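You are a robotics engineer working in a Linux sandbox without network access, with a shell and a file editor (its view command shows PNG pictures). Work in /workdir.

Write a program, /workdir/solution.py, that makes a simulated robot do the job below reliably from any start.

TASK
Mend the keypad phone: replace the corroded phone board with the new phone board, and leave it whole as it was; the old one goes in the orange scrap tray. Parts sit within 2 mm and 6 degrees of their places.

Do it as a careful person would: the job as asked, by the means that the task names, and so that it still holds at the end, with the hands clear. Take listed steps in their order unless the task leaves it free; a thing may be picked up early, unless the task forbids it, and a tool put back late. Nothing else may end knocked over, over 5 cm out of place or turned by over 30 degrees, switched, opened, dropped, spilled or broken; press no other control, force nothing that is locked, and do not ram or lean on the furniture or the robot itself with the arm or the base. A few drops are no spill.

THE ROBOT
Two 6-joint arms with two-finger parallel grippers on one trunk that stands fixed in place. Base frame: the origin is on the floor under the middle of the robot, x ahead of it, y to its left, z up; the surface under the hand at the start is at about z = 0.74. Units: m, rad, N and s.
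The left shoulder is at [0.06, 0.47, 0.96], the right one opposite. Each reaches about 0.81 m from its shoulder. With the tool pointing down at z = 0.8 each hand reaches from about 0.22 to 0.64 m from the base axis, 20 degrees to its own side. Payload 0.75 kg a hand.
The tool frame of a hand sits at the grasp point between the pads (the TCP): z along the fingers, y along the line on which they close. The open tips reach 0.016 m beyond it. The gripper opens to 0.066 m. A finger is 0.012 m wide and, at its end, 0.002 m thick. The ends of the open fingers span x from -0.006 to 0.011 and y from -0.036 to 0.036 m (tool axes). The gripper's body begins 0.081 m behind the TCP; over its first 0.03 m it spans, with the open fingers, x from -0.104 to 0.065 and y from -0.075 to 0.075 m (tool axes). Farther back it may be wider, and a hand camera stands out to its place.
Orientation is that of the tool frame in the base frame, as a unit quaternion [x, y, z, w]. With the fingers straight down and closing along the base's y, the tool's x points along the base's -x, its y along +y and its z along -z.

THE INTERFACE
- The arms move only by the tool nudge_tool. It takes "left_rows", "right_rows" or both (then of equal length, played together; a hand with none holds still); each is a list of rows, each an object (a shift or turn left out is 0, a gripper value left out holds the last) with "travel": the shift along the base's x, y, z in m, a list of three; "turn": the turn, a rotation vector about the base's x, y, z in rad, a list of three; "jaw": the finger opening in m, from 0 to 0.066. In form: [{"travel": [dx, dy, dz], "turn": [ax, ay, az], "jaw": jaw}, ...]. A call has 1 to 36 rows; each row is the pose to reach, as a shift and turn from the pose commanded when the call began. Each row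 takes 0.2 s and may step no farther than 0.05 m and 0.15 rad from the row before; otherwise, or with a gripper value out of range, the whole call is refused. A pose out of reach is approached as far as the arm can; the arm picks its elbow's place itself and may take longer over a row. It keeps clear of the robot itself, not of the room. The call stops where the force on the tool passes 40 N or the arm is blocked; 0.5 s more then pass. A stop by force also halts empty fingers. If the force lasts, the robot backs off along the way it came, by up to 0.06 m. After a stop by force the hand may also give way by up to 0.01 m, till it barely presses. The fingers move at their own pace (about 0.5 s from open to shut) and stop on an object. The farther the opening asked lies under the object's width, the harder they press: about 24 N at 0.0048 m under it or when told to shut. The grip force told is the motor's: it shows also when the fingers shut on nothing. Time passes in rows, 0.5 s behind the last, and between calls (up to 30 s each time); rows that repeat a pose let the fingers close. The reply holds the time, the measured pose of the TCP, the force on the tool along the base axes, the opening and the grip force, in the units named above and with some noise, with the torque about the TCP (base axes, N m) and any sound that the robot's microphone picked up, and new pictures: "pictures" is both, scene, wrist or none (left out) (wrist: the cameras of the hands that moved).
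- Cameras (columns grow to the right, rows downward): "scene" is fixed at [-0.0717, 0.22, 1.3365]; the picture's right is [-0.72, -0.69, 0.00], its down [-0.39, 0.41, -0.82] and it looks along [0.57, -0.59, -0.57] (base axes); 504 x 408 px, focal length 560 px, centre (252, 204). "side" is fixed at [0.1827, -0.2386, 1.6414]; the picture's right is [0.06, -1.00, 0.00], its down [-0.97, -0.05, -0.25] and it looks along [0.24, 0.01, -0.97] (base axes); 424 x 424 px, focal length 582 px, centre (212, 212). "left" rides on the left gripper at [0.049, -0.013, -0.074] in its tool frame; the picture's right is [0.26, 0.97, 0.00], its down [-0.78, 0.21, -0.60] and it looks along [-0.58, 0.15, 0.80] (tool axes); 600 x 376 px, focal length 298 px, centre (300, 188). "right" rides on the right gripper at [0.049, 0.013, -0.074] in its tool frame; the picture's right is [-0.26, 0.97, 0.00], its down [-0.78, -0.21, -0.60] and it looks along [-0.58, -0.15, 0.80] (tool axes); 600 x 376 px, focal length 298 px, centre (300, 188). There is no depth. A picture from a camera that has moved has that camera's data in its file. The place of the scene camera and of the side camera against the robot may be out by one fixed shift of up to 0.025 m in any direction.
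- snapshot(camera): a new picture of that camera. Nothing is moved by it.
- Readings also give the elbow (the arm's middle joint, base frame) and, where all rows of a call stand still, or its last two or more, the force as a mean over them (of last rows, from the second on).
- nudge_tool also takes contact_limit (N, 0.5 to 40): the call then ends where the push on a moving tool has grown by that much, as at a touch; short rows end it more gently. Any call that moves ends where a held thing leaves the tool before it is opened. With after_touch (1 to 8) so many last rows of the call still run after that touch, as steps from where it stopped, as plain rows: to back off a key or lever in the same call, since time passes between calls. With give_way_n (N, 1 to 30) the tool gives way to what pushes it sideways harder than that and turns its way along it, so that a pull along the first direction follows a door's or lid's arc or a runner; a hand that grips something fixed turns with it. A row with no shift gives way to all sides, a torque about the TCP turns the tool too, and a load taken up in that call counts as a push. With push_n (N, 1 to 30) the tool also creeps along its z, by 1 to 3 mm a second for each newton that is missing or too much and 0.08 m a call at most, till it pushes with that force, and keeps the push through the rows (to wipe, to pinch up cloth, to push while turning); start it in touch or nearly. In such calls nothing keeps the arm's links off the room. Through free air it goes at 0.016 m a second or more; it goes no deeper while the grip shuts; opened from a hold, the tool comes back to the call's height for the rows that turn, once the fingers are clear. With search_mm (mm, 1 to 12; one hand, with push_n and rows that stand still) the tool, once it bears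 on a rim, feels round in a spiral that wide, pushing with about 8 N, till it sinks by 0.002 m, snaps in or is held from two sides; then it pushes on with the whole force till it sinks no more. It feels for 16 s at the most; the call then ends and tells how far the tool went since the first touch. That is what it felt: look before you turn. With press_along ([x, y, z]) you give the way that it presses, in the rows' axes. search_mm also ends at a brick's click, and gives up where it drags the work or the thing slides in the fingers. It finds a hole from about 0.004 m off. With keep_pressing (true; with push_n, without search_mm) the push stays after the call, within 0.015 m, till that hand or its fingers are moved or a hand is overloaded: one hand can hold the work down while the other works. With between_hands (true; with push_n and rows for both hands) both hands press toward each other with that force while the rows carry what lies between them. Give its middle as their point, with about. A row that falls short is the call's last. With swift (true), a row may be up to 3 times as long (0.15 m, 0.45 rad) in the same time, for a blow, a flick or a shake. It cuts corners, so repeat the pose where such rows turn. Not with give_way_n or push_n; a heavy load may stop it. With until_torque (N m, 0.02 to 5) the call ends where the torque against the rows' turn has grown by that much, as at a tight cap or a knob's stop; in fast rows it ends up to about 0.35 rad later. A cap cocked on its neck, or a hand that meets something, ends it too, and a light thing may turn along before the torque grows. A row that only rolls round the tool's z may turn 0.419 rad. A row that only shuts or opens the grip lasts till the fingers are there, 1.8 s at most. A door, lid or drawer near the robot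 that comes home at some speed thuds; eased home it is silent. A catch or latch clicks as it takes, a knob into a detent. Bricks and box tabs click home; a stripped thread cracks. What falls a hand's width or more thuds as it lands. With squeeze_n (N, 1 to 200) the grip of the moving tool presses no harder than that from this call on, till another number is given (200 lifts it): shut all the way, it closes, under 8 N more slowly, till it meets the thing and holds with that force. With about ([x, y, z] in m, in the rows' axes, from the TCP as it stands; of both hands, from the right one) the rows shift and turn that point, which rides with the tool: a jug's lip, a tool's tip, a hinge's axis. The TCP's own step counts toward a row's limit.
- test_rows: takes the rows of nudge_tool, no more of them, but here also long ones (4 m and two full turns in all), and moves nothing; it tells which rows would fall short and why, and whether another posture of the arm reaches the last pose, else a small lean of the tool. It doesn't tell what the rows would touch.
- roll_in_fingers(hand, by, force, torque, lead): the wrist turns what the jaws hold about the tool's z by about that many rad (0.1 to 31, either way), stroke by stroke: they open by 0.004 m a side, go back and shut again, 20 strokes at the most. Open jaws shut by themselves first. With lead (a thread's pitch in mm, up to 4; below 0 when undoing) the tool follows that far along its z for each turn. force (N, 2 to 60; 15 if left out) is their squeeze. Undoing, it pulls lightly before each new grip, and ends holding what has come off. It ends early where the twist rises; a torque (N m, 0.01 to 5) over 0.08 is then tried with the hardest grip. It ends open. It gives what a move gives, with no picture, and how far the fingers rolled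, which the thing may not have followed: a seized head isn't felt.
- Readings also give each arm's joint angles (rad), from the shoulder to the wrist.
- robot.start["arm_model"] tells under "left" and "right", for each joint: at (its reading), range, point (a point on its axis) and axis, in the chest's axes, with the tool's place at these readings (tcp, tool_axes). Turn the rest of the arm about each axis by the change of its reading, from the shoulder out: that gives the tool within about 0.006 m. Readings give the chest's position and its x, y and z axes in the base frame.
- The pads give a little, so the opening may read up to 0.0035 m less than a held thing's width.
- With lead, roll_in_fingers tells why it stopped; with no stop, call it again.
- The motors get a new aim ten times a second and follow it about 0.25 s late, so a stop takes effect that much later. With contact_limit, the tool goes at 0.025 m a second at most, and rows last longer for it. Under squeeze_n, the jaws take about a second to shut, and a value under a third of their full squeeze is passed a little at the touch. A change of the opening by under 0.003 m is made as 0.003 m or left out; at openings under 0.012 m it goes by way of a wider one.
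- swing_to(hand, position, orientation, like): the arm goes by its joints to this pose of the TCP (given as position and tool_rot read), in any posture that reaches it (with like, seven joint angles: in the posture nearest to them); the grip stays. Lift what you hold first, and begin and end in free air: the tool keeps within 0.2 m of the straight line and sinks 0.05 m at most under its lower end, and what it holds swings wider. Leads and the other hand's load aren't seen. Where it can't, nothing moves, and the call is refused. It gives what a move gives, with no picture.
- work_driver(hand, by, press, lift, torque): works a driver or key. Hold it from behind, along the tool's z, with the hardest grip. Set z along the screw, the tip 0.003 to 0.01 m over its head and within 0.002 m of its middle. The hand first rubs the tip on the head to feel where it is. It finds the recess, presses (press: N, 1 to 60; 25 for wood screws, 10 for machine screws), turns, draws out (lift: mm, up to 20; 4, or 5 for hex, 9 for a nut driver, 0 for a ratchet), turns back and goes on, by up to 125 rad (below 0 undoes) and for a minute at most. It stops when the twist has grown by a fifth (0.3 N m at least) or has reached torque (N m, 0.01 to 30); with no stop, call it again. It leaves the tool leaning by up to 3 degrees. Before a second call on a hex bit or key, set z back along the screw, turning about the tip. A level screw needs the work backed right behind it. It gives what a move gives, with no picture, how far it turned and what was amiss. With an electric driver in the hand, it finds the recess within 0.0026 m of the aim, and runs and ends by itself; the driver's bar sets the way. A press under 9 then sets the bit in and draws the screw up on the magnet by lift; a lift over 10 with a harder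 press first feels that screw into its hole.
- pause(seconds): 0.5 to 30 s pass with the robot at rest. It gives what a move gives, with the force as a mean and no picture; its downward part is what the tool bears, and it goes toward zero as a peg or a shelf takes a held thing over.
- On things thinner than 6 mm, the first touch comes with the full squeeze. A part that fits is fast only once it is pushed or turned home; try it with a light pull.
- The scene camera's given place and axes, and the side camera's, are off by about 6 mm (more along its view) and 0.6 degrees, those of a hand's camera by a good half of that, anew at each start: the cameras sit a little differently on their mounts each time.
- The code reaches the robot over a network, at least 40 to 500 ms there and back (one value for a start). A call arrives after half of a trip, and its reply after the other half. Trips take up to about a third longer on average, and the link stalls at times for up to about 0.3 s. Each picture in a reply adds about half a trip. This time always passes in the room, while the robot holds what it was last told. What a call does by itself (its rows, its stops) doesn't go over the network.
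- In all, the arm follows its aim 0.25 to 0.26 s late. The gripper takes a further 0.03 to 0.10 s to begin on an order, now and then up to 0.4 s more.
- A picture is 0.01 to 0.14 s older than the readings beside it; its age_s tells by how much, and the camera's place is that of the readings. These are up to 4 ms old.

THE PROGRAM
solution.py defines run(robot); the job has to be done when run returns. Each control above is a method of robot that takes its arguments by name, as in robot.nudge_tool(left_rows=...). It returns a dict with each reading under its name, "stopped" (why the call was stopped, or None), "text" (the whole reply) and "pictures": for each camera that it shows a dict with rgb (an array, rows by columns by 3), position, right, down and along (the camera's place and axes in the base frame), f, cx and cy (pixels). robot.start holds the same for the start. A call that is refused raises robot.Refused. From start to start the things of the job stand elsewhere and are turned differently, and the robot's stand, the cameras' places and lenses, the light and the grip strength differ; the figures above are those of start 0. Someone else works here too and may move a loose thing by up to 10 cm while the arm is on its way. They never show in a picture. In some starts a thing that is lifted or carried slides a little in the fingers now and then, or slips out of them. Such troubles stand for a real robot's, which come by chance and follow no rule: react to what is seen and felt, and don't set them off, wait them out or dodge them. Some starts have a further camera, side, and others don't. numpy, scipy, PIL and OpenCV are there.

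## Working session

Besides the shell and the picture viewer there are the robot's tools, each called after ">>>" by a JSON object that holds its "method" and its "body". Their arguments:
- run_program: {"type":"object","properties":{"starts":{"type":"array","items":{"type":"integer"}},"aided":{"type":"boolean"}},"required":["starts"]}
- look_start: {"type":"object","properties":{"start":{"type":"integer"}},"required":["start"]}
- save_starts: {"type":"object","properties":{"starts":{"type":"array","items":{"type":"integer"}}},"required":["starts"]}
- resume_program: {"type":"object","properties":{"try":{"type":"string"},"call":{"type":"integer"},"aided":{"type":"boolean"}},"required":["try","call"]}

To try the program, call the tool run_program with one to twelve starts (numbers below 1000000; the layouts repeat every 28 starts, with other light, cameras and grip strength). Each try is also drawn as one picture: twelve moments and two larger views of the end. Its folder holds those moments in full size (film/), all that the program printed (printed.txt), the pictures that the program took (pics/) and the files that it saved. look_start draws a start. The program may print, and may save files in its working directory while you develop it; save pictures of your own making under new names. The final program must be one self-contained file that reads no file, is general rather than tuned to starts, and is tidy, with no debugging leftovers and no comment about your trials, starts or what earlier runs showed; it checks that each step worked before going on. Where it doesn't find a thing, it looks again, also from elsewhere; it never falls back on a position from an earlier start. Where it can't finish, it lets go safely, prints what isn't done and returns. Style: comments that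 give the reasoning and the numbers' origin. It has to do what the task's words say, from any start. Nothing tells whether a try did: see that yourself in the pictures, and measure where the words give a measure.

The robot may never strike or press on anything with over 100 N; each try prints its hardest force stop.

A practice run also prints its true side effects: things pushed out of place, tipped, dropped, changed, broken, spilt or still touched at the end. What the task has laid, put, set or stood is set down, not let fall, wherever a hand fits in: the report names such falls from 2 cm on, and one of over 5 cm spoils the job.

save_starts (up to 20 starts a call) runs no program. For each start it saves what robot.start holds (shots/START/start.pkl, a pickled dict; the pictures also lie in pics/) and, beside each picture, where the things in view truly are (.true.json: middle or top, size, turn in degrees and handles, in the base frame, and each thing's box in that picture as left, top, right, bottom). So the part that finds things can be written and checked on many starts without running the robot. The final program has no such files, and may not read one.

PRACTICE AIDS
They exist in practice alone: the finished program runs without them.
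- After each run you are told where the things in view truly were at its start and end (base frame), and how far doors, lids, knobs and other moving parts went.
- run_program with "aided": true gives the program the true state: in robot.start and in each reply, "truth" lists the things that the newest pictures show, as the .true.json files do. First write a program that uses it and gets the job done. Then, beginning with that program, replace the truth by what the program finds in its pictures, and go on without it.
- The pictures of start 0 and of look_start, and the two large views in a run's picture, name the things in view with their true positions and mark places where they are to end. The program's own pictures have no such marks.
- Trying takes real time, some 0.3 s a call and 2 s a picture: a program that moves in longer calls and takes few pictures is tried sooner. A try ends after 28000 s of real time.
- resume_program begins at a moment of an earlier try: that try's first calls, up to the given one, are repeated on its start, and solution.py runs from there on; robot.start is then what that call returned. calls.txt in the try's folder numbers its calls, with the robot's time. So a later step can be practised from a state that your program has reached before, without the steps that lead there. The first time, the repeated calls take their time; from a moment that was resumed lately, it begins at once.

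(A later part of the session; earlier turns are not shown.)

```bash
cd /workdir && cat src/arm.py; cat dev_run.py
```

```text
# ---------------------------------------------------------------- the arm
# The hand frame has its origin between the ends of the fingers. With the
# fingers down its axes are the base's: x ahead, y along the jaws, z up.
TOOL_HAND = pose((0.0035, 0, 0.016), (0, math.pi, 0))
OPEN = 0.066
JOINTS = [0, 1, 3, 4, 5, 6]  # the third of the seven readings is no real joint
LIFT, ELBOW, ROLL = 1, 2, 5

# Friction holds each joint until its aim is this far away (rad), and each new
# aim scatters by the second amount; both are measured on single joints.
STICTION = np.array([2.55, 0, 0, 2.9, 2.6, 3.0]) * 1e-3
SCATTER = np.array([1.5, 2.8, 3.3, 2.4, 3.1, 3.0]) * 1e-3
ENCODER_STEP = 1.53e-3
# The friction and the sag of shoulder and elbow grow with the lever on which the
# hand's weight acts (rad per m); a straight line fitted to the joints' readings.
LOADED_STICTION, SAG = 0.027, 0.04
# A descent that meets something ends at this force (N); friction shows up to 5.
GUARD = 12


class Mishap(Exception):
    """A step did not work; it may be tried again."""


class Blocked(Mishap):
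    """Something is in the way of the fingers."""


class TooFar(Mishap):
    """No posture of the arm reaches a pose."""


def gap(a, b):
    """Shift and turn, in the base's axes, that lead from pose a to pose b."""
    return np.r_[b[:3, 3] - a[:3, 3], turn_of(b @ inv(a))]


def shifted(a, step):
    """Pose a after a shift (and turn) in the base's axes."""
    out = a.copy()
    out[:3, 3] += step[:3]
    if len(step) == 6:
        out[:3, :3] = Rotation.from_rotvec(step[3:]).as_matrix() @ a[:3, :3]
    return out


def raised(a, height):
    """Pose a, higher by so much."""
    return shifted(a, (0, 0, height))


class Arm:
    """The right arm, driven so that the fingers come to rest where they are sent."""

    def __init__(self, robot):
        self.robot = robot
        self.reply = robot.start
        model, chest = robot.start["arm_model"]["right"], robot.start["chest position"]
        self.zero = np.array(model["at"])[JOINTS]
        self.points = np.array(model["point"])[JOINTS] + chest
        self.axes = np.array(model["axis"])[JOINTS]
        self.limits = np.array(model["range"])[JOINTS]
        axes = Rotation.from_matrix(np.array(model["tool_axes"]).T)
        self.zero_hand = pose(np.add(model["tcp"], chest), axes.as_rotvec()) @ TOOL_HAND
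        # The joint angles at which the present command would leave no friction.
        self.aim, self.aim_variance = self.joints(), np.full(6, 1e-4)
        self.sounds = []
        # The turn from the hand's attitude as read to its true one. It comes from
        # errors of the joints, so it is kept in axes that turn with the first one.
        self.lean = Rotation.identity()

    def joints(self):
        return np.array(self.reply["right_joint angles"])[JOINTS]

    def read(self):
        """The hand's pose as the motors tell it."""
        turn = Rotation.from_quat(self.reply["right_tool_rot"]).as_rotvec()
        return pose(self.reply["right_position"], turn) @ TOOL_HAND

    def hand(self):
        """The hand's pose with its attitude corrected."""
        return shifted(self.read(), np.r_[0, 0, 0, self.swing().apply(self.lean.as_rotvec())])

    def swing(self):
        return Rotation.from_rotvec((0, 0, self.joints()[0]))

    def correct(self, turn):
        """Note that the hand is truly turned by this much more, about the base's axes."""
        self.lean = Rotation.from_rotvec(self.swing().inv().apply(turn)) * self.lean

    def width(self):
        return self.reply["right_width"]

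    def force(self):
        return np.array(self.reply.get("right_mean force", self.reply["right_ft_force"]))

    def bearing(self):
        """The upward force that the shoulder's lift motor shows, with its friction."""
        lever = self.forward(self.joints())[1][:, LIFT]
        return lever @ np.r_[self.force(), self.reply["right_ft_torque"]] / lever[2]

    def arc(self):
        """The shift of the hand per unit of rise when the lift joint moves alone."""
        lever = self.forward(self.joints())[1][:3, LIFT]
        return lever / lever[2]

    def forward(self, joints):
        """The hand's pose at these joint angles, and its Jacobian."""
        chain, axes, points = np.eye(4), [], []
        for point, axis, angle in zip(self.points, self.axes, joints - self.zero):
            axes.append(chain[:3, :3] @ axis)
            points.append(carry(chain, point))
            chain = chain @ pose(point, axis * angle) @ pose(-point)
        hand = chain @ self.zero_hand
        return hand, np.r_[np.cross(axes, hand[:3, 3] - np.array(points)).T, np.array(axes).T]

    def stiction(self, joints):
        """How far each joint trails its aim in this posture."""
        return STICTION + LOADED_STICTION * abs(self.forward(joints)[1][2])

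    def command(self, aim):
        """The pose of the tool that has to be asked for so that it sags to this aim."""
        return self.forward(aim + SAG * self.forward(aim)[1][2])[0] @ inv(TOOL_HAND)

    def inverse(self, goal, joints):
        """Newton's steps from these joint angles to those of a pose near by."""
        for _ in range(3):
            hand, jacobian = self.forward(joints)
            joints = joints + np.linalg.solve(jacobian, gap(hand, goal))
        return joints

    def solve(self, goal):
        """The joint angles for a pose, with the wrist's roll within half a turn; None if out of reach."""
        joints, now = self.joints(), self.hand()
        joints[ROLL] -= yaw_of(goal) - yaw_of(now)
        begin, goal = self.forward(joints)[0], shifted(self.forward(self.joints())[0], gap(now, goal))
        for share in (0.25, 0.5, 0.75, 1, 1):
            joints = self.inverse(shifted(begin, share * gap(begin, goal)), joints)
        joints[ROLL] = (joints[ROLL] + math.pi) % (2 * math.pi) - math.pi
        free = np.all((joints > self.limits[:, 0] + 0.05) & (joints < self.limits[:, 1] - 0.05))
        # With the elbow straighter than 0.7 rad the hand no longer follows well.
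        if free and joints[ELBOW] > 0.7 and np.linalg.norm(gap(self.forward(joints)[0], goal)) < 1 * MM:
            return joints
        return None

    def within_reach(self, goal):
        """The pose itself or the same with the wrist leaning in, or turned short of its roll's limit."""
        inward = np.cross(goal[:3, 3] - self.points[0], (0, 0, 1))
        inward /= np.linalg.norm(inward)
        for yaw in (0, 10, -10):
            for angle in range(0, 33, 2):
                leaning = shifted(goal @ at_mm(yaw=yaw * DEG), np.r_[0, 0, 0, angle * DEG * inward])
                if self.solve(leaning) is not None:
                    return leaning
        raise TooFar("the hand does not reach its goal")

    def roll_to(self, angle):
        """Turn the last joint alone; it cannot pass the half turn, so no short cut."""
        step = np.eye(6)[ROLL] * (angle - self.aim[ROLL]) / 2
        count = math.ceil(abs(step[ROLL]) / 0.14)  # a row may turn 0.15 rad
        for _ in range(2):
            self.send([self.aim + step * (k + 1) / count for k in (*range(count), count - 1)])

    def send(self, aims, jaw=None, touching=False, **options):
        """Play these joint aims as rows, and update the estimate of the aim."""
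        before, origin = self.joints(), self.command(self.aim)
        rows = []
        for aim in aims:
            step = gap(origin, self.command(aim))
            rows.append({"travel": step[:3].tolist(), "turn": step[3:].tolist()})
            if jaw is not None:
                rows[-1]["jaw"] = float(np.clip(jaw, 0, OPEN))
        try:
            self.reply = self.robot.nudge_tool(right_rows=rows, pictures="none", **options)
        except self.robot.Refused as refusal:
            raise Mishap(f"a move was refused: {refusal}") from refusal
        if self.reply.get("heard"):
            self.sounds.append(self.reply["heard"])
        # A long move changes the sag by about 0.4 % of its length.
        self.aim_variance += 2e-4 ** 2 + (0.004 * np.linalg.norm(aims[-1] - self.aim)) ** 2
        self.aim = aims[-1]
        if self.reply["stopped"] or "out of reach" in self.reply["text"]:
            self.aim, self.aim_variance = self.joints(), np.full(6, 1e-4)
        elif not touching:
            self.learn_aim(self.joints() - before)
        if self.reply["stopped"]:
            raise Blocked("a move was " + self.reply["stopped"])

    def learn_aim(self, went):
        """A Kalman filter for each joint's aim.

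        A joint that moved trails its aim by its stiction. One that stood still
        only tells that its aim is no farther than that, which cuts off the
        tail of the estimate.
        """
        slack, moved = self.aim - self.joints(), abs(went) > ENCODER_STEP / 2
        side = np.sign(np.where(moved, went, slack))
        sigma = np.sqrt(self.aim_variance + (1.35 * SCATTER) ** 2)
        excess = (side * slack - self.stiction(self.joints()) - ~moved * ENCODER_STEP / 2) / sigma
        tail = math.sqrt(2 / math.pi) / special.erfcx(excess.clip(-20) / math.sqrt(2))
        self.aim = self.aim - side * np.where(moved, excess, tail) * self.aim_variance / sigma
        self.aim_variance *= 1 - np.where(moved, 1, tail * (tail - excess)) * self.aim_variance / sigma ** 2

    def path(self, goal, pace):
        """Joint aims along a straight line, each leading its joint by the stiction."""
        step = gap(self.hand(), goal)
        joints = self.joints()
        begin = self.forward(joints)[0]
        count = math.ceil(max(np.linalg.norm(step[:3]) / pace, np.linalg.norm(step[3:]) / 0.08, 1))
        count = min(count, 32)  # a call takes 36 rows
        aims = []
        for k in range(1, count + 1):
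            last, joints = joints, self.inverse(shifted(begin, step * k / count), joints)
            lead = ((joints - last) * count / SCATTER / 2).clip(-1, 1)
            aims.append(joints + lead * self.stiction(joints))
        return aims

    def move(self, goal, pace=0.025, **options):
        """Go straight to a pose, by pace in each row; two more rows let the arm catch up."""
        aims = self.path(goal, pace)
        self.send(aims + aims[-1:] * 2, **options)

    def settle(self, goal, xy=0.5 * MM, z=1.5 * MM, turn=0.6 * DEG, along=(0, 0, 1), tries=12):
        """Creep up to a pose, moving only those joints that are worth their scatter.

        The hand may end up to z higher or lower, on the line of direction along.
        """
        way = gap(self.hand(), goal)
        if np.linalg.norm(way[:3]) > 10 * MM or np.linalg.norm(way[3:]) > 5 * DEG:
            self.move(goal, pace=0.01, contact_limit=GUARD)
        scale = np.eye(6)
        scale[:2, 2] = -np.array(along[:2])
        scale /= np.array([xy, xy, z, turn, turn, turn])[:, None]
        for _ in range(tries):
            if self.bearing() > 6:
                raise Blocked("the hand bears on something")
            error = scale @ gap(self.hand(), goal)
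            if np.all(abs(error) <= 1):
                break
            joints = self.joints()
            jacobian = scale @ self.forward(joints)[1]
            risk = np.sum((0.6 * SCATTER * jacobian) ** 2, 0)
            best = (math.inf, None)
            for code in range(1, 64):  # each choice among the six joints
                used = (code >> np.arange(6)) & 1 == 1
                step = np.zeros(6)
                step[used] = np.linalg.lstsq(jacobian[:, used], error, rcond=None)[0]
                cost = np.sum((error - jacobian @ step) ** 2) + risk[used].sum()
                best = min(best, (cost, step), key=lambda pair: pair[0])
            step = best[1]
            self.send([joints + step + np.sign(step) * (self.stiction(joints) - 0.7 * SCATTER)] * 2)

    def sink(self, depth):
        """Aim this far under the hand by the lift joint alone.

        Friction holds the other joints, so the hand keeps to one known arc.
        """
        aim = self.joints()
        step = -depth / self.forward(aim)[1][2, LIFT]
        aim[LIFT] += step + np.sign(step) * self.stiction(aim)[LIFT]
        self.send([aim] * 3, touching=True)

    def deepen(self, depth):
        """Lower the aim farther along that arc."""
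        step = -depth / self.forward(self.aim)[1][2, LIFT]
        self.send([self.aim + step * np.eye(6)[LIFT]] * 3, touching=True)

    def press(self, depth):
        """Lower the aim straight down; on something firm each mm adds about 1.6 N."""
        self.send([self.inverse(raised(self.forward(self.aim)[0], -depth), self.aim)] * 3, touching=True)

    def slide(self, shift):
        """Aim sideways, while the lift joint keeps up its pressure."""
        joints = self.joints()
        step = np.linalg.solve(self.forward(joints)[1], np.r_[shift[:2], 0, 0, 0, 0])
        aim = joints + step + (step / SCATTER).clip(-1, 1) * self.stiction(joints)
        aim[LIFT] = self.aim[LIFT] + step[LIFT]
        self.send([aim] * 3, touching=True)

    def relax(self):
        """Aim at where the hand is, so that it presses on nothing."""
        self.send([self.joints()] * 2, touching=True)

    def jaws(self, opening, **options):
        """Open or shut the fingers; under squeeze_n that takes about a second, or six rows."""
        self.send([self.aim] * 6, jaw=opening, touching=True, **options)


# ======== dev wrapper
import pickle,sys,traceback,os,time
np.set_printoptions(suppress=True,linewidth=200,precision=2)
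OUT=open('out.txt','w')
def say(*a): print(*a,file=OUT,flush=True)
def s6(T):
    s=six(T) if np.ndim(T)==2 else T
    return '[%s|%s]'%(' '.join('%.1f'%v for v in s[:3]*1e3),' '.join('%.1f'%v for v in s[3:]/DEG))
class Rec:
    def __init__(s,robot): s.r=robot;s.start=robot.start;s.Refused=robot.Refused;s.log=[];s.n0=0;s.pic=None
    def __getattr__(s,n):
        def f(*a,**k):
            drop=n=='nudge_tool' and J and J.held and K-1 in DROPS and 'right_rows' in k and np.linalg.norm(k['right_rows'][-1]['travel'][:2])>0.05
            if drop:
                d=DROPS.pop(K-1);rows=k['right_rows'];end=np.array(rows[-1]['travel']);d=d*MM if d>1 else d*np.linalg.norm(end);u=min(d/np.linalg.norm(end),1);m=max(1,round(u*(len(rows)-2)))
                tu=np.array(rows[-1]['turn']);new=[dict(travel=(end*u*(j+1)/m).tolist(),turn=(tu*u*(j+1)/m).tolist()) for j in range(m)]
                new+=[dict(travel=(end*f).tolist(),turn=(tu*f).tolist(),jaw=min(J.held.width+8*MM,OPEN)) for f in np.minimum(u+np.array([1,2,2,2])*0.025/np.linalg.norm(end),1)]
                say('DROP',J.held.name,d);k['right_rows']=new;r=s.r.nudge_tool(**k);s.log.append((n,k,{}))
                k=dict(right_rows=[dict(jaw=0.0)]*3,pictures='none')
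            r=getattr(s.r,n)(*a,**k)
            if drop: r['stopped']='dropped for practice'
            s.log.append((n,k,{a:b for a,b in r.items() if a!='pictures'}))
            if r.get('pictures'): s.pic=r['pictures']
            if r.get('heard') or r.get('stopped'): say('   !!',s.n0+len(s.log),r.get('heard'),r.get('stopped'))
            return r
        return f
SHOTS=[];J=None
def N(): return J.robot.n0+len(J.robot.log)
def chain():
    f=sys._getframe(2);o=[]
    while f:
        n=f.f_code.co_name
        if n in('bring','run'):break
        if n=='<lambda>' or n=='<genexpr>': f=f.f_back;continue
        if not n.startswith('w_'):o.append(n)
        f=f.f_back
    return '<'.join(o[:3])
def wrap(cls,name):
    def deco(g):
        orig=getattr(cls,name)
        def w_(s,*a,**k): return g(orig,s,*a,**k)
        setattr(cls,name,w_)
    return deco
_V=View.__init__
def w_init(s,p):
    _V(s,p)
    if J is not None: SHOTS.append(dict(tag=chain(),pic=dict(p,rgb=np.array(p['rgb'])),hand=J.arm.hand(),read=J.arm.read(),w=J.arm.width(),hand_cam=J.hand_cam,call=N(),fits=[],gain=J.gain))
View.__init__=w_init
FITS=[]
@wrap(Eyes,'accepts')
def w_acc(o,s,th,f,sp):
    r=o(s,th,f,sp);FITS.append((f,r));return r
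@wrap(Eyes,'match')
def w_match(o,s,th,edges,guess,*a,**k):
    FITS.clear();t=time.process_time();r=o(s,th,edges,guess,*a,**k)
    f=r or max((f for f,_ in FITS),key=lambda f:f.hits*f.share);T=s.camera()@f.pose
    SHOTS[-1]['fits'].append((edges.astype(np.float32),f.pose,np.packbits(s.view.hidden)));SHOTS[-1]['gain']=s.gain
    say('  #%d c%d %s %s %d %.2f'%(len(SHOTS)-1,N(),chain(),th.name,f.hits,f.share),'' if r else 'BAD','d',s6(inv(guess)@T),'hand',s6(np.r_[carry(inv(T),s.arm.hand()[:3,3]),turn_of(inv(T)@s.arm.hand()@at_mm(yaw=math.pi*(s.arm.hand()[0,0]*T[0,0]<0)))]),'sd [','%.1fs'%(time.process_time()-t))
    return r
@wrap(Eyes,'measure_mount')
def w_mm(o,s):
    f=o(s);say('  mount',f.hits,s6(HAND_CAM@f.pose));return f
@wrap(Arm,'settle')
def w_settle(o,s,goal,*a,**k):
    n=N();e=gap(goal,s.hand());r=o(s,goal,*a,**k);say('    settle %d calls'%(N()-n),s6(e),'->',s6(gap(goal,s.hand())),'b %.1f'%s.bearing());return r
@wrap(Arm,'move')
def w_move(o,s,goal,*a,**k):
    e=gap(s.hand(),goal);r=o(s,goal,*a,**k);say('    move c%d'%N(),chain(),s6(e),'err',s6(gap(goal,s.hand())),'b %.1f w %.1f'%(s.bearing(),s.width()*1e3));return r
@wrap(Arm,'sink')
def w_sink(o,s,d):
    h=s.hand();r=o(s,d);say('    sink c%d %.1f'%(N(),d*1e3),s6(gap(h,s.hand())),'b %.1f'%s.bearing());return r
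@wrap(Arm,'jaws')
def w_jaws(o,s,*a,**k):
    h=s.hand();r=o(s,*a,**k);say('    jaws c%d'%N(),s6(gap(h,s.hand())),'w %.1f g %.1f b %.1f'%(s.width()*1e3,s.reply['right_grasp_force'],s.bearing()));return r
@wrap(Arm,'press')
def w_press(o,s,d):
    h=s.hand();r=o(s,d);say('    press c%d'%N(),s6(gap(h,s.hand())),'b %.1f'%s.bearing());return r
@wrap(Arm,'deepen')
def w_deepen(o,s,d):
    h=s.hand();r=o(s,d);say('    deepen c%d'%N(),s6(gap(h,s.hand())),'b %.1f'%s.bearing());return r
@wrap(Arm,'slide')
def w_rub(o,s,d):
    h=s.hand();r=o(s,d);say('    slide c%d'%N(),d[:2]*1e3,s6(gap(h,s.hand())),'b %.1f'%s.bearing());return r
@wrap(Arm,'correct')
def w_corr(o,s,t):
    o(s,t)
    if t[2]: say('  YAW %.2f'%(t[2]/DEG))
@wrap(Job,'see_seat')
def w_off(o,s,part):
    r=o(s,part)
    if s.held: say('  OFF c%d'%N(),part.name,s6(inv(s.phone.pose@s.home(part))@part.pose),'b %.1f'%s.arm.bearing())
@wrap(Job,'feel_under')
def w_feel(o,s,part):
    z=part.pose[2,3];o(s,part);say('  FELT %.1f'%((part.pose[2,3]-z)*1e3),part.name)
@wrap(Job,'seated')
def w_seated(o,s,part):
    r=o(s,part);off=inv(s.phone.pose@s.home(part))@part.pose
    say('  SEATED',r,'held' if s.held else 'free','%.2f'%(1e3*np.max(carry(off,part.corners)[:,2]-part.corners[:,2])),part.name,s6(off));return r
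CL=[]
@wrap(Job,'clearance')
def w_cl(o,s,p,w):
    r=o(s,p,w)
    if len(p) in(156,186): CL.append(r)
    return r
@wrap(Job,'choose_hold')
def w_ch(o,s,form):
    CL.clear();o(s,form);f=form.chosen_facing
    say('  HOLD',form.name,form.hold_number,form.failed_holds,'first %.1f best %.1f'%(CL[0]*1e3,max(CL)*1e3) if CL else '',s6(inv(s.phone.pose)@form.pose),'' if f is None else 'yaw %.0f lean %.0f'%(yaw_of(f)/DEG,math.acos(min(f[2,2],1))/DEG))
_print=print
def print(*a,**k):
    if 'file' not in k: say('PRINT c%d'%N(),*a)
    _print(*[str(x)[:90] for x in a],**k)
def checkpoint(k):
    st={a:(b.pose,{p.name:v for p,v in b.load.items()}) if isinstance(b,Thing) else [p.name for p in b] if isinstance(b,list) else b for a,b in vars(J).items() if a not in('robot','arm','view','held','on_board','stray','overview')}
    pickle.dump(dict(k=k,n=N(),st=st,aim=J.arm.aim,var=J.arm.aim_variance,lean=J.arm.lean.as_rotvec(),model=J.robot.start['arm_model'],q=J.arm.joints(),clock=J.arm.reply['clock']),open('cp%d.pkl'%k,'wb'))
    say('CHECKPOINT',k,'call',N())
def restore(robot):
    import glob
    q=np.array(robot.start['right_joint angles'])[JOINTS];best=None
    for f in sorted(glob.glob('/workdir/runs/*/cp*.pkl')):
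        c=pickle.load(open(f,'rb'));d=abs(c['q']-q).max()+abs(c['clock']-robot.start['clock'])*1e-5
        if best is None or d<=best[0]: best=d,c,f
    say('restore',best[2],best[0]);return best[1]
_run=run;K=0;CP=None
@wrap(Job,'__init__')
def w_jinit(o,s,robot):
    global J
    o(s,robot);J=s
@wrap(Job,'prepare')
def w_prepare(o,s):
    c=CP
    if not c: return o(s)
    names={t.name:t for t in vars(J).values() if isinstance(t,Thing)}
    for a,b in c['st'].items():
        t=getattr(J,a,None)
        if isinstance(t,Thing): t.pose=b[0];t.load={names[n]:v for n,v in b[1].items()}
        else: setattr(J,a,[names[n] for n in b] if isinstance(b,list) else b)
    J.arm.aim=c['aim'];J.arm.aim_variance=c['var'];J.arm.lean=Rotation.from_rotvec(c['lean'])
class Halt(Exception): pass
@wrap(Job,'bring')
def w_bring(o,s,action,part):
    global K
    if not J.held: J.arm.relax();checkpoint(K)
    if K>=STOP: J.withdraw();raise Halt()
    say('STEP',K,part.name);K+=1
    return o(s,action,part)
def run(robot):
    global K,CP
    rec=Rec(robot);t0=time.time()
    if robot.start['clock']>1:
        CP=restore(robot);robot.start['arm_model']=CP['model'];rec.n0=CP['n'];K=CP['k']
    try: _run(rec)
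    except Halt: pass
    except Exception as e:
        say(traceback.format_exc());print('CRASH',repr(e)[:200])
    finally:
        print('calls',N(),'pics',len(SHOTS),'%ds'%(time.time()-t0))
        pickle.dump(SHOTS,open('shots.pkl','wb'));pickle.dump(rec.log,open('log.pkl','wb'))
STOP=99
RNG=np.random.default_rng(os.getpid()+int(time.time()))
DROPS={}   # step -> distance (mm) into the first long carry at which the jaws are opened, to practise recovery
```

```bash
cd /workdir && grep -n "" runs/067_start153/out.txt | grep -n -i -E "keypad|push|slide|CHECK" | head -80
```

```text
16:16:CHECKPOINT 0 call 8
34:34:  #6 c24 check_hold<look<remove front cover 133 1.00  d [0.0 0.1 0.0|0.2 0.1 0.0] hand [0.5 0.0 -0.2|-0.4 0.3 0.0] sd [ 0.0s
37:37:  #7 c27 check_hold<look<visit front cover 132 1.00  d [-0.0 0.0 -0.1|0.3 -0.1 0.1] hand [0.5 0.0 -0.1|-0.7 0.4 -0.0] sd [ 0.0s
47:47:CHECKPOINT 1 call 37
48:48:STEP 1 keypad
52:52:  #9 c40 measure<locate<remove keypad 295 1.00  d [-0.0 0.0 0.1|-0.1 0.1 0.1] hand [-0.5 0.7 27.4|-1.9 0.4 0.0] sd [ 0.1s
55:55:  #10 c42 measure<spot<follow keypad 291 0.98  d [-0.0 -0.0 -0.0|-0.0 -0.0 -0.0] hand [0.8 -0.8 10.4|0.2 -0.0 -0.3] sd [ 0.1s
60:60:  #11 c52 measure<spot<follow keypad 282 0.97  d [-0.0 0.0 0.0|0.0 0.1 -0.0] hand [0.5 -0.6 0.2|0.1 -0.5 -0.2] sd [ 0.0s
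64:64:  #12 c56 check_hold<look<remove keypad 250 0.99  d [0.1 0.4 0.2|0.0 0.1 -0.2] hand [1.5 0.0 0.2|0.3 -1.0 0.1] sd [ 0.0s
67:67:  #13 c59 check_hold<look<visit keypad 247 0.98  d [-0.0 -0.0 0.0|-0.0 0.0 -0.0] hand [1.6 0.1 0.2|0.4 -1.0 0.1] sd [ 0.0s
76:76:  #14 c70 measure<lay_aside<remove keypad 286 0.97  d [0.6 -0.2 0.4|0.9 -0.5 -0.0] hand [-0.0 0.2 9.4|-0.8 -0.2 0.0] sd [ 0.1s
77:77:CHECKPOINT 2 call 71
97:97:  #19 c103 check_hold<look<remove earpiece 48 1.00  d [0.3 -0.5 0.0|0.0 -0.0 -0.1] hand [1.1 -0.0 0.3|0.4 -0.9 -0.0] sd [ 0.0s
109:109:CHECKPOINT 3 call 118
126:126:  #24 c134 check_hold<look<remove screen 137 0.87  d [0.7 0.9 0.4|0.1 0.1 0.1] hand [0.2 -0.0 0.1|0.1 -0.6 -0.4] sd [ 0.0s
129:129:  #25 c137 check_hold<look<visit screen 134 0.85  d [0.1 0.0 0.2|0.0 -0.1 -0.0] hand [0.1 -0.0 -0.1|0.0 -0.5 -0.3] sd [ 0.0s
141:141:CHECKPOINT 4 call 151
161:161:  #31 c169 check_hold<look<remove old board 99 0.81  d [-0.1 0.0 -0.1|0.2 0.0 0.0] hand [0.0 -0.0 0.8|-0.0 -0.1 0.1] sd [ 0.0s
164:164:  #32 c172 check_hold<look<visit old board 92 0.77  d [0.1 0.2 0.1|0.3 0.0 -0.2] hand [-0.1 -0.2 0.7|-0.4 -0.2 0.3] sd [ 0.0s
165:165:  #32 c172 check_hold<look<visit old board 93 0.78  d [0.1 0.2 0.1|0.8 0.1 -0.2] hand [-0.1 -0.2 0.7|-0.9 -0.2 0.3] sd [ 0.4s
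180:180:CHECKPOINT 5 call 188
197:197:  #39 c214 check_hold<look<pick new board 243 0.95  d [-0.2 -0.8 0.6|-1.7 0.1 -0.1] hand [1.0 0.1 -0.4|2.1 -0.5 0.1] sd [ 0.0s
205:205:  #43 c243 check_hold<look<pick new board 244 0.96  d [0.1 -0.3 0.3|-1.3 0.1 -0.0] hand [-0.1 0.0 -0.4|1.8 -0.3 0.1] sd [ 0.0s
211:211:  #46 c249 check_hold<look<pick new board 243 0.95  d [0.2 0.3 0.1|0.3 -0.1 0.0] hand [-0.1 -0.1 -0.1|0.2 -0.5 0.1] sd [ 0.0s
214:214:  #47 c252 check_hold<look<fit new board 245 0.96  d [0.0 0.0 0.0|0.1 -0.0 -0.0] hand [-0.1 -0.1 -0.1|0.1 -0.4 0.1] sd [ 0.0s
218:218:  #48 c256 check_hold<look<see_seat new board 237 0.93  d [-0.0 -0.1 -0.1|-0.0 0.1 -0.1] hand [-0.1 -0.0 -0.0|0.1 -0.6 0.1] sd [ 0.0s
223:223:  #49 c259 check_hold<look<see_seat new board 238 0.93  d [-0.0 0.0 -0.0|-0.1 0.1 0.0] hand [-0.1 -0.0 0.0|0.2 -0.7 0.1] sd [ 0.0s
231:231:  #50 c265 check_hold<look<see_seat new board 245 0.96  d [0.2 0.0 0.3|0.0 -0.6 0.1] hand [-0.3 -0.1 -0.3|0.1 -0.1 0.1] sd [ 0.0s
243:243:CHECKPOINT 6 call 272
256:256:  #56 c309 check_hold<look<pick screen 138 0.89  d [-0.3 -0.1 0.5|0.3 0.1 0.1] hand [0.3 -0.0 -0.1|0.0 -0.4 -0.0] sd [ 0.0s
259:259:  #57 c312 check_hold<look<fit screen 133 0.86  d [0.1 0.0 0.1|0.1 -0.2 -0.0] hand [0.3 -0.1 -0.2|-0.1 -0.3 0.0] sd [ 0.0s
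262:262:  #58 c315 check_hold<look<visit screen 127 0.81  d [0.1 0.0 0.1|0.5 -0.1 -0.2] hand [0.2 -0.1 -0.3|-0.6 -0.1 0.2] sd [ 0.0s
265:265:  #59 c317 check_hold<look<see_seat screen 139 0.89  d [-0.0 -0.0 -0.0|0.1 0.0 -0.0] hand [0.2 -0.1 -0.3|-0.7 -0.2 0.2] sd [ 0.0s
270:270:  #60 c320 check_hold<look<see_seat screen 145 0.93  d [0.0 0.0 0.0|0.1 -0.1 -0.0] hand [0.2 -0.1 -0.3|-0.8 -0.1 0.3] sd [ 0.0s
277:277:  #61 c325 check_hold<look<see_seat screen 139 0.91  d [-0.1 -0.0 -0.1|-0.2 0.2 0.0] hand [0.3 -0.0 -0.2|-0.6 -0.3 0.2] sd [ 0.0s
290:290:CHECKPOINT 7 call 332
319:319:  #70 c397 check_hold<look<pick earpiece 48 1.00  d [-0.5 -0.6 0.0|0.0 -0.0 0.4] hand [1.0 -0.0 -0.3|-0.3 -0.1 -0.4] sd [ 0.0s
322:322:  #71 c400 check_hold<look<fit earpiece 48 1.00  d [-0.0 -0.0 0.0|0.0 -0.0 0.2] hand [1.0 -0.0 -0.3|-0.3 -0.1 -0.7] sd [ 0.0s
325:325:  #72 c403 check_hold<look<visit earpiece 48 1.00  d [-0.0 0.0 0.0|0.0 -0.0 0.0] hand [1.0 -0.0 -0.3|-0.3 -0.1 -0.7] sd [ 0.0s
328:328:  #73 c405 check_hold<look<see_seat earpiece 48 1.00  d [-0.0 0.0 0.0|0.0 -0.0 0.0] hand [1.0 -0.0 -0.3|-0.3 -0.1 -0.7] sd [ 0.0s
333:333:  #74 c418 check_hold<look<see_seat earpiece 48 1.00  d [-0.0 -0.0 0.0|0.0 -0.0 -0.0] hand [1.0 -0.0 -0.3|-0.3 -0.1 -0.7] sd [ 0.0s
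339:339:  #75 c422 check_hold<look<see_seat earpiece 48 1.00  d [-0.1 0.1 0.0|-0.0 -0.0 -0.3] hand [1.1 -0.1 -0.3|-0.3 -0.1 -0.4] sd [ 0.0s
354:354:CHECKPOINT 8 call 429
355:355:STEP 8 keypad
365:365:    move c435 push_board<fit [27.5 2.7 -19.3|1.2 -0.5 -0.2] err [-0.7 0.8 0.7|0.2 -0.1 -0.2] b -0.5 w 13.3
366:366:  #78 c436 measure<push_board<fit phone 354 0.93  d [-0.6 -0.7 0.5|0.2 -0.0 -0.0] hand [-9.6 1.7 53.2|-0.1 -0.1 -0.2] sd [ 0.0s
367:367:    move c437 settle<touch<push_board [1.1 -1.0 -11.2|0.1 0.1 0.2] err [1.9 -0.2 -0.0|0.2 -0.2 -0.2] b 1.2 w 13.3
371:371:    slide c445 [2.5  0.07] [1.5 0.6 -0.2|-0.4 0.5 0.3] b 3.8
372:372:    slide c446 [2.5  0.07] [2.2 -0.3 0.5|0.2 0.2 0.5] b -0.5
373:373:    move c447 push_board<fit [0.0 0.0 12.0|0.0 0.0 0.0] err [-0.2 -0.0 -0.2|-0.1 0.1 -0.1] b -1.4 w 13.3
378:378:  #79 c451 measure<inspect<push_board phone 221 0.91  d [-1.4 -0.0 0.2|0.9 0.1 0.1] hand [-41.1 0.3 68.7|-0.3 0.5 0.2] sd [ 0.0s
379:379:  #79 c451 inspect<push_board<fit new board 244 0.93  d [1.3 0.2 0.0|0.0 0.2 0.0] hand [-38.0 0.2 32.0|-0.3 0.3 0.2] sd [ 0.1s
380:380:  #79 c451 inspect<push_board<fit screen 191 1.00  d [-0.5 0.1 -0.1|0.0 0.3 -0.4] hand [-64.0 -0.3 27.7|-0.4 -0.0 0.6] sd [ 0.1s
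382:382:  #79 c451 inspect<push_board<fit earpiece 48 1.00  d [-0.8 -0.1 -0.0|0.0 -0.0 -0.2] hand [-92.4 -0.1 26.7|-0.3 0.3 0.4] sd [ 0.1s
385:385:  #80 c453 measure<spot<follow keypad 284 0.96  d [-0.3 -0.7 0.2|0.3 0.3 -0.2] hand [-1.5 0.6 52.7|0.1 -0.7 0.3] sd [ 0.3s
387:387:  #81 c455 measure<spot<follow keypad 283 0.98  d [-0.3 0.6 -0.5|0.1 0.0 0.3] hand [-1.4 -1.8 10.3|-0.5 0.3 -0.3] sd [ 0.2s
391:391:  #82 c463 measure<spot<follow keypad 277 0.97  d [0.0 0.2 -0.0|0.1 0.0 0.0] hand [0.3 0.2 -0.3|-0.2 -0.1 0.1] sd [ 0.0s
393:393:  #83 c465 check_hold<look<pick keypad 238 0.95  d [-0.0 -0.1 0.8|1.9 -0.0 -0.0] hand [0.3 -0.0 -0.8|-2.1 0.1 0.2] sd [ 0.0s
395:395:  #84 c467 measure<spot<follow keypad 280 0.99  d [0.0 0.0 -0.0|0.1 0.0 0.0] hand [0.4 0.3 0.1|-0.1 0.0 0.3] sd [ 0.1s
397:397:  #85 c469 measure<spot<follow keypad 278 0.98  d [-0.1 0.0 0.0|0.1 0.0 0.0] hand [0.6 0.4 0.2|-0.2 -0.0 0.3] sd [ 0.0s
399:399:  #86 c471 check_hold<look<pick keypad 245 0.98  d [0.2 -0.0 1.3|3.3 -0.2 -0.0] hand [0.5 0.0 -0.8|-3.7 0.2 0.3] sd [ 0.0s
401:401:  #87 c473 measure<spot<follow keypad 275 0.97  d [0.2 0.4 0.1|-0.0 -0.0 0.1] hand [0.5 0.2 0.5|-0.2 0.0 0.1] sd [ 0.1s
403:403:  #88 c487 measure<spot<follow keypad 277 0.98  d [0.1 -0.4 -0.2|-0.0 0.0 -0.1] hand [-0.2 0.5 0.9|0.1 0.4 -0.1] sd [ 0.0s
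405:405:  #89 c498 measure<spot<follow keypad 277 0.98  d [-0.1 0.1 0.1|0.0 -0.0 0.0] hand [0.4 -0.2 0.2|0.0 0.0 0.1] sd [ 0.0s
407:407:  #90 c500 check_hold<look<pick keypad 244 0.98  d [0.5 -0.8 0.7|1.8 -0.2 0.2] hand [0.2 -0.0 -0.4|-1.7 0.2 0.2] sd [ 0.0s
409:409:  #91 c502 measure<spot<follow keypad 277 0.98  d [0.4 -0.6 -0.0|-0.0 0.0 0.1] hand [0.2 0.4 0.2|0.1 -0.0 0.2] sd [ 0.2s
411:411:  #92 c504 measure<spot<follow keypad 276 0.97  d [0.0 0.0 0.1|-0.0 -0.0 0.0] hand [0.1 0.4 0.2|0.1 -0.0 0.2] sd [ 0.0s
415:415:  #93 c508 check_hold<look<fit keypad 241 0.96  d [0.2 0.1 1.0|3.3 -0.3 -0.2] hand [-0.1 0.0 -0.8|-3.1 0.3 0.5] sd [ 0.0s
416:416:PRINT c508 the keypad has shifted in the fingers
419:419:  #94 c512 check_hold<look<visit keypad 246 0.98  d [-0.1 0.1 0.2|0.7 0.2 0.1] hand [-0.0 -0.1 -1.0|-3.9 0.1 0.3] sd [ 0.0s
428:428:  #95 c523 measure<lay_aside<remove keypad 282 0.95  d [0.0 -0.3 -0.0|1.6 0.1 -0.1] hand [-2.0 -0.2 9.6|-5.7 0.6 0.3] sd [ 0.2s
438:438:    move c527 push_board<fit [30.4 0.8 -16.2|0.9 -0.3 0.3] err [0.4 -0.2 0.8|0.3 -0.2 -0.1] b -0.1 w 12.5
439:439:  #97 c528 measure<push_board<fit phone 328 0.91  d [-0.5 -1.1 0.6|0.3 0.1 0.0] hand [-8.7 1.1 53.2|0.0 -0.3 -0.1] sd [ 0.0s
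440:440:    move c529 settle<touch<push_board [0.2 -0.5 -11.2|-0.0 0.3 0.1] err [1.1 0.3 0.6|0.2 -0.2 0.0] b 0.2 w 12.5
444:444:    slide c534 [2.5  0.08] [1.2 0.4 -0.1|-0.2 0.3 0.2] b 2.7
445:445:    slide c535 [2.5  0.08] [1.8 0.8 -0.4|0.1 0.2 0.2] b 2.2
446:446:    move c536 push_board<fit [0.0 0.0 12.0|0.0 0.0 0.0] err [-0.5 -0.4 -1.4|-0.2 0.1 0.0] b -1.9 w 12.5
451:451:  #98 c540 measure<inspect<push_board phone 207 0.90  d [-0.1 0.0 -0.1|0.1 -0.0 -0.0] hand [-41.1 -0.8 69.3|-0.1 0.1 0.2] sd [ 0.0s
452:452:  #98 c540 inspect<push_board<fit new board 256 0.88  d [1.7 0.3 0.0|-0.0 0.2 -0.0] hand [-38.4 -1.1 32.6|-0.1 -0.1 0.2] sd [ 0.1s
453:453:  #98 c540 inspect<push_board<fit screen 191 1.00  d [-0.5 0.1 -0.1|0.0 0.3 -0.3] hand [-64.4 -1.6 28.3|-0.1 -0.4 0.6] sd [ 0.1s
```

```bash
cd /workdir && sed -n 453,520p runs/067_start153/out.txt | cut -c1-190; echo ------; awk '/STEP 8 keypad/,/STEP 9/' runs/067_start152/out.txt | grep -E "OFF|SEATED|slide|PRINT|inspect" | cut -c1-190
```

```text
  #98 c540 inspect<push_board<fit screen 191 1.00  d [-0.5 0.1 -0.1|0.0 0.3 -0.3] hand [-64.4 -1.6 28.3|-0.1 -0.4 0.6] sd [ 0.1s
  SEATED True free 0.02 screen [-0.5 0.1 -0.1|0.0 0.3 -0.3]
  #98 c540 inspect<push_board<fit earpiece 48 1.00  d [-0.8 -0.0 -0.0|0.0 -0.0 -0.1] hand [-92.8 -1.2 27.3|-0.1 -0.1 0.3] sd [ 0.1s
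  SEATED True free -0.00 earpiece [-0.8 -0.0 -0.0|0.0 -0.0 -0.1]
    move c541 travel<visit<locate [-19.0 -105.6 0.7|0.1 -0.1 -0.1] err [-0.2 0.1 -1.5|1.2 -0.3 -0.2] b -0.4 w 44.5
  #99 c542 measure<spot<follow keypad 292 0.99  d [-0.6 -2.1 0.4|-0.4 -0.3 -0.4] hand [-0.1 3.0 52.1|0.3 -0.9 0.2] sd [ 0.4s
    move c543 grip<pick<fit [-0.2 -2.4 -42.4|-0.3 0.9 -0.2] err [-1.0 0.8 0.4|-0.0 -0.2 0.1] b 0.7 w 44.5
  #100 c544 measure<spot<follow keypad 282 0.95  d [-0.2 0.8 -0.5|0.0 -0.1 0.3] hand [-0.7 0.0 10.6|-0.1 -0.1 -0.2] sd [ 0.1s
    settle 2 calls [-0.7 -0.0 2.9|-0.1 -0.1 -0.2] -> [0.6 0.4 1.4|0.0 -0.4 -0.2] b 0.4
    move c547 grip<pick<fit [-0.6 -0.3 -7.6|-0.0 0.4 0.2] err [0.6 0.3 0.8|-0.1 -0.2 0.0] b 0.6 w 44.5
    settle 4 calls [0.6 0.2 2.3|-0.1 -0.2 0.0] -> [-0.5 0.0 0.2|-0.1 -0.0 0.1] b -0.2
  #101 c553 measure<spot<follow keypad 285 0.97  d [0.0 0.3 -0.2|0.0 0.0 -0.1] hand [-0.5 -0.2 0.4|-0.1 -0.0 0.2] sd [ 0.0s
    jaws c554 [0.6 0.1 0.2|0.1 -0.1 -0.1] w 34.3 g 12.8 b 0.3
  #102 c555 check_hold<look<pick keypad 236 0.94  d [0.5 -0.1 0.5|1.3 -0.1 -0.2] hand [-0.3 0.0 0.1|-1.2 -0.0 0.3] sd [ 0.0s
    move c556 pick<fit [0.0 0.0 4.0|0.0 0.0 0.0] err [-0.7 -0.7 -0.9|-0.1 0.1 0.0] b -1.4 w 34.3
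    move c557 pick<fit [0.7 0.7 4.9|0.1 -0.1 -0.0] err [-0.8 -0.4 -1.9|-0.1 0.1 0.0] b -1.8 w 34.3
  #103 c558 check_hold<look<fit keypad 241 0.96  d [-0.0 0.0 0.0|0.2 0.0 0.0] hand [-0.3 0.0 0.0|-1.4 -0.0 0.3] sd [ 0.0s
    move c559 travel<visit<insert [0.0 0.0 36.7|0.0 0.0 0.0] err [-1.4 -0.3 -1.2|-0.1 0.3 -0.2] b -2.2 w 34.3
    move c560 travel<visit<insert [34.5 108.8 0.1|-2.1 -0.9 0.4] err [-0.6 -0.1 0.7|-0.5 0.3 0.3] b -0.2 w 34.3
  #104 c561 check_hold<look<visit keypad 248 0.98  d [0.0 -0.0 -0.0|0.0 -0.1 -0.0] hand [-0.3 0.0 0.1|-1.4 0.1 0.3] sd [ 0.0s
  #104 c561 measure<spot<follow phone 299 0.91  d [0.3 -0.4 -0.4|-0.0 -0.4 0.1] hand [-29.0 0.3 59.2|-1.9 0.6 0.6] sd [ 0.6s
    move c562 insert<fit [0.7 -0.3 -8.2|0.5 -0.5 -0.3] err [0.7 -0.2 0.2|-0.2 0.3 0.0] b 0.6 w 34.3
  #105 c563 check_hold<look<see_seat keypad 247 0.98  d [-0.0 0.0 -0.0|0.0 0.1 0.1] hand [-0.3 0.0 0.1|-1.4 -0.1 0.3] sd [ 0.0s
  #105 c563 measure<see_seat<line_up phone 329 0.91  d [0.1 0.4 0.3|-0.1 0.2 -0.1] hand [-28.0 -0.8 50.8|-1.4 0.2 0.5] sd [ 0.0s
  OFF c563 keypad [0.5 -0.8 7.8|0.0 0.2 0.2] b 0.6
    settle 1 calls [0.1 -1.2 2.8|-0.0 0.2 0.2] -> [0.5 -0.3 0.7|0.1 0.1 -0.4] b 0.5
    settle 3 calls [0.5 -0.3 0.7|0.1 0.1 -0.4] -> [0.4 0.1 0.9|0.1 0.1 -0.1] b -0.2
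  #106 c568 check_hold<look<see_seat keypad 249 0.99  d [0.0 -0.0 -0.0|-0.1 0.1 -0.0] hand [-0.3 0.0 0.1|-1.4 -0.2 0.3] sd [ 0.0s
  #106 c568 measure<see_seat<line_up phone 330 0.93  d [-0.2 0.1 0.3|0.0 0.3 0.2] hand [-27.7 0.6 48.4|-1.3 -0.3 -0.1] sd [ 0.0s
  OFF c568 keypad [0.7 0.5 5.4|0.0 -0.1 -0.4] b -0.2
    sink c569 3.9 [-1.9 -1.1 -3.3|-0.3 0.6 0.0] b 0.9
    deepen c570 [0.2 -0.1 -0.5|0.0 0.0 0.1] b 2.1
    deepen c571 [0.0 0.2 -1.7|0.0 0.0 0.0] b 1.4
    deepen c572 [-0.1 -0.1 -0.4|0.0 0.0 0.0] b 3.9
  #107 c573 check_hold<look<see_seat keypad 248 0.98  d [0.0 0.0 0.1|0.1 -0.3 0.1] hand [-0.3 0.0 -0.0|-1.5 0.1 0.2] sd [ 0.0s
  #107 c573 measure<see_seat<goes_in phone 381 0.94  d [-0.4 -0.2 -0.4|-0.1 0.1 0.1] hand [-29.2 -0.3 42.8|-1.6 0.2 -0.0] sd [ 0.0s
  OFF c573 keypad [-0.7 -0.3 -0.1|-0.1 0.1 -0.2] b 3.9
  SEATED True held 0.01 keypad [-0.7 -0.3 -0.1|-0.1 0.1 -0.2]
    jaws c575 [0.3 0.3 0.2|0.0 0.0 0.0] w 44.5 g 0.1 b -0.2
    move c576 let_go<insert<fit [0.0 0.0 11.7|0.0 0.0 0.0] err [-0.7 -0.3 -0.7|-0.2 0.2 0.0] b -1.6 w 44.5
    move c577 travel<visit<inspect [0.0 0.0 15.7|0.0 0.0 0.0] err [-0.8 -0.4 -1.7|0.0 0.1 0.1] b -1.8 w 44.5
    move c578 travel<visit<inspect [-9.8 0.2 1.7|2.2 -0.8 -0.1] err [-1.4 -0.8 -1.3|-0.1 0.1 -0.1] b -0.1 w 44.5
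  #108 c579 measure<spot<follow phone 751 0.97  d [0.2 0.2 0.1|0.3 -0.2 -0.1] hand [-41.7 -0.9 68.5|-0.2 0.0 0.0] sd [ 0.6s
  #108 c579 measure<inspect<fit phone 176 0.89  d [0.2 -0.1 -0.2|-0.2 -0.2 -0.0] hand [-41.6 -1.1 68.9|-0.1 0.2 0.1] sd [ 0.0s
  #108 c579 inspect<fit new board 54 0.93  d [1.3 0.3 0.0|-0.0 0.0 -0.1] hand [-38.5 -1.5 32.4|-0.1 0.2 0.1] sd [ 0.1s
  #108 c579 inspect<fit screen 191 1.00  d [-0.1 0.0 -0.1|0.1 0.6 -0.3] hand [-64.9 -1.8 27.7|-0.1 -0.4 0.4] sd [ 0.1s
  SEATED True free 0.15 screen [-0.1 0.0 -0.1|0.1 0.6 -0.3]
  #108 c579 inspect<fit earpiece 48 1.00  d [-0.6 -0.1 -0.0|0.0 -0.0 0.0] hand [-93.0 -1.3 27.1|-0.1 0.2 0.1] sd [ 0.1s
  SEATED True free -0.00 earpiece [-0.6 -0.1 -0.0|0.0 -0.0 0.0]
  #108 c579 inspect<fit keypad 295 1.00  d [-0.5 -0.4 0.5|0.3 0.5 -0.1] hand [-12.9 -0.6 25.4|-0.4 -0.3 0.1] sd [ 0.1s
  SEATED True free 0.85 keypad [-0.5 -0.4 0.5|0.3 0.5 -0.1]
CHECKPOINT 9 call 580
STEP 9 front cover
    move c581 travel<visit<locate [26.6 -183.3 1.1|0.1 0.0 -0.2] err [-0.5 -0.9 -0.6|1.8 -1.2 -0.1] b 0.1 w 44.5
  #109 c582 measure<spot<follow front cover 150 1.00  d [-0.6 -0.7 0.1|-0.3 0.1 -0.3] hand [0.1 0.3 51.4|1.2 -1.2 0.2] sd [ 0.2s
    move c583 grip<pick<fit [-0.0 0.1 -38.3|-1.2 1.1 -0.2] err [-0.1 0.6 0.0|-0.1 0.1 0.4] b 0.2 w 61.2
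  #110 c584 measure<spot<follow front cover 155 1.00  d [0.3 0.6 -0.4|0.1 -0.1 0.3] hand [-0.4 0.1 13.6|-0.2 0.2 0.1] sd [ 0.1s
    settle 1 calls [-0.4 0.0 2.5|-0.2 0.2 0.1] -> [0.5 0.2 0.6|-0.1 0.1 0.1] b 0.2
    move c586 grip<pick<fit [-0.5 -0.1 -10.2|0.1 -0.1 -0.1] err [1.1 0.1 0.5|-0.1 -0.3 0.1] b 1.2 w 61.2
    settle 12 calls [1.1 0.1 2.0|-0.1 -0.3 0.1] -> [-0.1 -0.1 0.5|0.1 0.1 -0.0] b -1.3
  #111 c600 measure<spot<follow front cover 156 1.00  d [-0.3 -0.2 -0.1|0.1 -0.0 0.2] hand [0.2 0.2 0.5|0.0 0.1 -0.2] sd [ 0.0s
    settle 4 calls [0.2 0.2 0.5|0.0 0.1 -0.2] -> [0.3 0.2 0.0|0.1 -0.0 0.0] b -0.1
  #112 c606 measure<spot<follow front cover 157 1.00  d [0.0 0.1 -0.0|0.1 -0.1 -0.1] hand [0.2 0.0 0.0|0.0 0.1 0.2] sd [ 0.0s
    jaws c607 [0.1 -0.1 0.1|0.0 0.0 0.0] w 51.1 g 22.1 b -0.3
  #113 c608 check_hold<look<pick front cover 132 0.99  d [0.0 -0.1 0.2|0.3 -0.0 0.0] hand [0.3 0.0 -0.0|-0.3 0.1 0.1] sd [ 0.0s
    move c609 pick<fit [0.0 0.0 4.0|0.0 0.0 0.0] err [-1.6 -0.1 -2.3|-0.1 0.6 0.0] b -1.7 w 51.1
    move c610 pick<fit [1.6 0.1 6.3|0.1 -0.6 -0.0] err [-1.8 -0.5 -1.8|-0.2 0.6 0.0] b -1.4 w 51.1
  #114 c611 check_hold<look<fit front cover 133 1.00  d [-0.0 -0.0 0.0|0.1 0.0 0.0] hand [0.3 0.0 -0.0|-0.4 0.1 0.1] sd [ 0.0s
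------
    move c406 travel<visit<inspect [-82.5 0.0 10.0|0.0 0.0 0.0] err [0.5 1.8 -0.2|0.2 -0.4 0.1] b -0.1 w 25.5
    move c409 travel<visit<inspect [9.8 -1.0 -9.6|-0.7 0.3 4.2] err [-1.0 -0.3 0.5|-0.1 0.3 0.0] b -0.8 w 25.5
  #73 c410 measure<inspect<fit phone 122 0.84  d [-0.4 0.1 0.1|-0.1 -0.1 0.2] hand [-39.7 -0.6 71.0|0.2 0.3 0.2] sd [ 0.0s
  #73 c410 inspect<fit new board 175 0.85  d [0.6 0.1 0.0|-0.0 0.1 1.1] hand [-35.9 -0.1 34.4|0.2 0.2 -0.9] sd [ 0.1s
  #73 c410 inspect<fit screen 140 1.00  d [-0.4 0.4 -0.3|0.4 -0.1 0.4] hand [-61.7 0.2 30.6|-0.2 0.3 -1.3] sd [ 0.1s
  SEATED True free -0.08 screen [-0.4 0.4 -0.3|0.4 -0.1 0.4]
  #73 c410 inspect<fit earpiece 48 1.00  d [1.5 0.1 0.0|0.0 -0.0 -0.2] hand [-92.6 -0.5 29.1|0.2 0.2 -0.7] sd [ 0.1s
  SEATED True free 0.00 earpiece [1.5 0.1 0.0|0.0 -0.0 -0.2]
    slide c416 [ 2.5  -0.01] [0.3 0.4 0.0|-0.1 0.6 0.2] b 3.4
    slide c417 [ 2.5  -0.01] [2.1 1.1 0.0|-0.1 0.2 0.3] b 1.4
    move c420 travel<visit<inspect [0.0 0.0 18.1|0.0 0.0 0.0] err [-0.1 0.3 -1.5|-0.1 0.4 0.3] b -1.7 w 43.4
    move c421 travel<visit<inspect [-33.3 -2.0 1.5|0.8 -1.9 -0.8] err [-0.2 -0.6 -0.6|-0.2 0.1 0.2] b -0.3 w 43.4
  #75 c422 measure<inspect<push_board phone 173 0.82  d [-0.1 0.1 -0.0|0.5 -0.0 0.2] hand [-40.4 -0.8 69.6|-0.6 0.2 0.3] sd [ 0.0s
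  #75 c422 inspect<push_board<fit new board 228 0.88  d [0.6 0.4 0.3|-0.1 0.1 0.9] hand [-36.7 -0.7 32.7|-0.5 0.1 -0.5] sd [ 0.1s
  #75 c422 inspect<push_board<fit screen 191 1.00  d [-0.5 0.4 -0.2|0.1 0.1 0.2] hand [-62.5 -0.9 28.8|-0.6 0.0 -0.7] sd [ 0.1s
  SEATED True free -0.14 screen [-0.5 0.4 -0.2|0.1 0.1 0.2]
  #75 c422 inspect<push_board<fit earpiece 47 0.98  d [-1.0 0.2 -0.0|-0.0 0.0 0.2] hand [-90.8 -0.6 27.4|-0.5 0.1 -0.7] sd [ 0.1s
  SEATED True free -0.00 earpiece [-1.0 0.2 -0.0|-0.0 0.0 0.2]
  OFF c457 keypad [1.8 0.8 8.4|-0.1 0.0 -0.2] b 1.0
  OFF c470 keypad [1.1 0.6 5.6|-0.0 0.2 -0.1] b 0.1
  OFF c475 keypad [-0.2 -0.4 -0.1|0.1 0.1 -0.0] b 5.0
  SEATED True held 0.02 keypad [-0.2 -0.4 -0.1|0.1 0.1 -0.0]
    move c479 travel<visit<inspect [0.0 0.0 15.8|0.0 0.0 0.0] err [-0.7 -0.3 -0.3|0.0 0.1 -0.0] b -1.8 w 44.3
    move c480 travel<visit<inspect [-10.0 0.2 0.3|-0.8 0.0 0.4] err [-0.3 -0.8 0.9|-0.1 -0.2 0.3] b 0.1 w 44.3
  #86 c481 measure<inspect<fit phone 144 0.78  d [0.1 0.0 -0.3|0.1 -0.2 -0.0] hand [-39.9 -1.5 71.0|0.0 0.1 0.1] sd [ 0.0s
  #86 c481 inspect<fit new board 25 0.58 BAD d [0.5 -0.1 0.0|-0.0 -0.1 0.7] hand [-35.9 -0.9 34.5|0.0 0.2 -0.6] sd [ 0.1s
  #86 c481 inspect<fit screen 191 1.00  d [-0.2 0.4 -0.2|0.2 0.2 0.2] hand [-62.3 -1.4 30.1|-0.1 -0.1 -1.0] sd [ 0.1s
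  SEATED True free -0.11 screen [-0.2 0.4 -0.2|0.2 0.2 0.2]
  #86 c481 inspect<fit earpiece 48 1.00  d [-0.9 0.2 -0.0|-0.0 0.0 0.3] hand [-90.4 -1.2 28.8|0.1 0.0 -1.0] sd [ 0.1s
  SEATED True free -0.00 earpiece [-0.9 0.2 -0.0|-0.0 0.0 0.3]
  #86 c481 inspect<fit keypad 277 0.94  d [-0.3 -0.4 0.6|0.3 0.4 0.1] hand [-10.6 -0.9 27.4|-0.2 -0.2 0.0] sd [ 0.1s
  SEATED True free 0.88 keypad [-0.3 -0.4 0.6|0.3 0.4 0.1]
```

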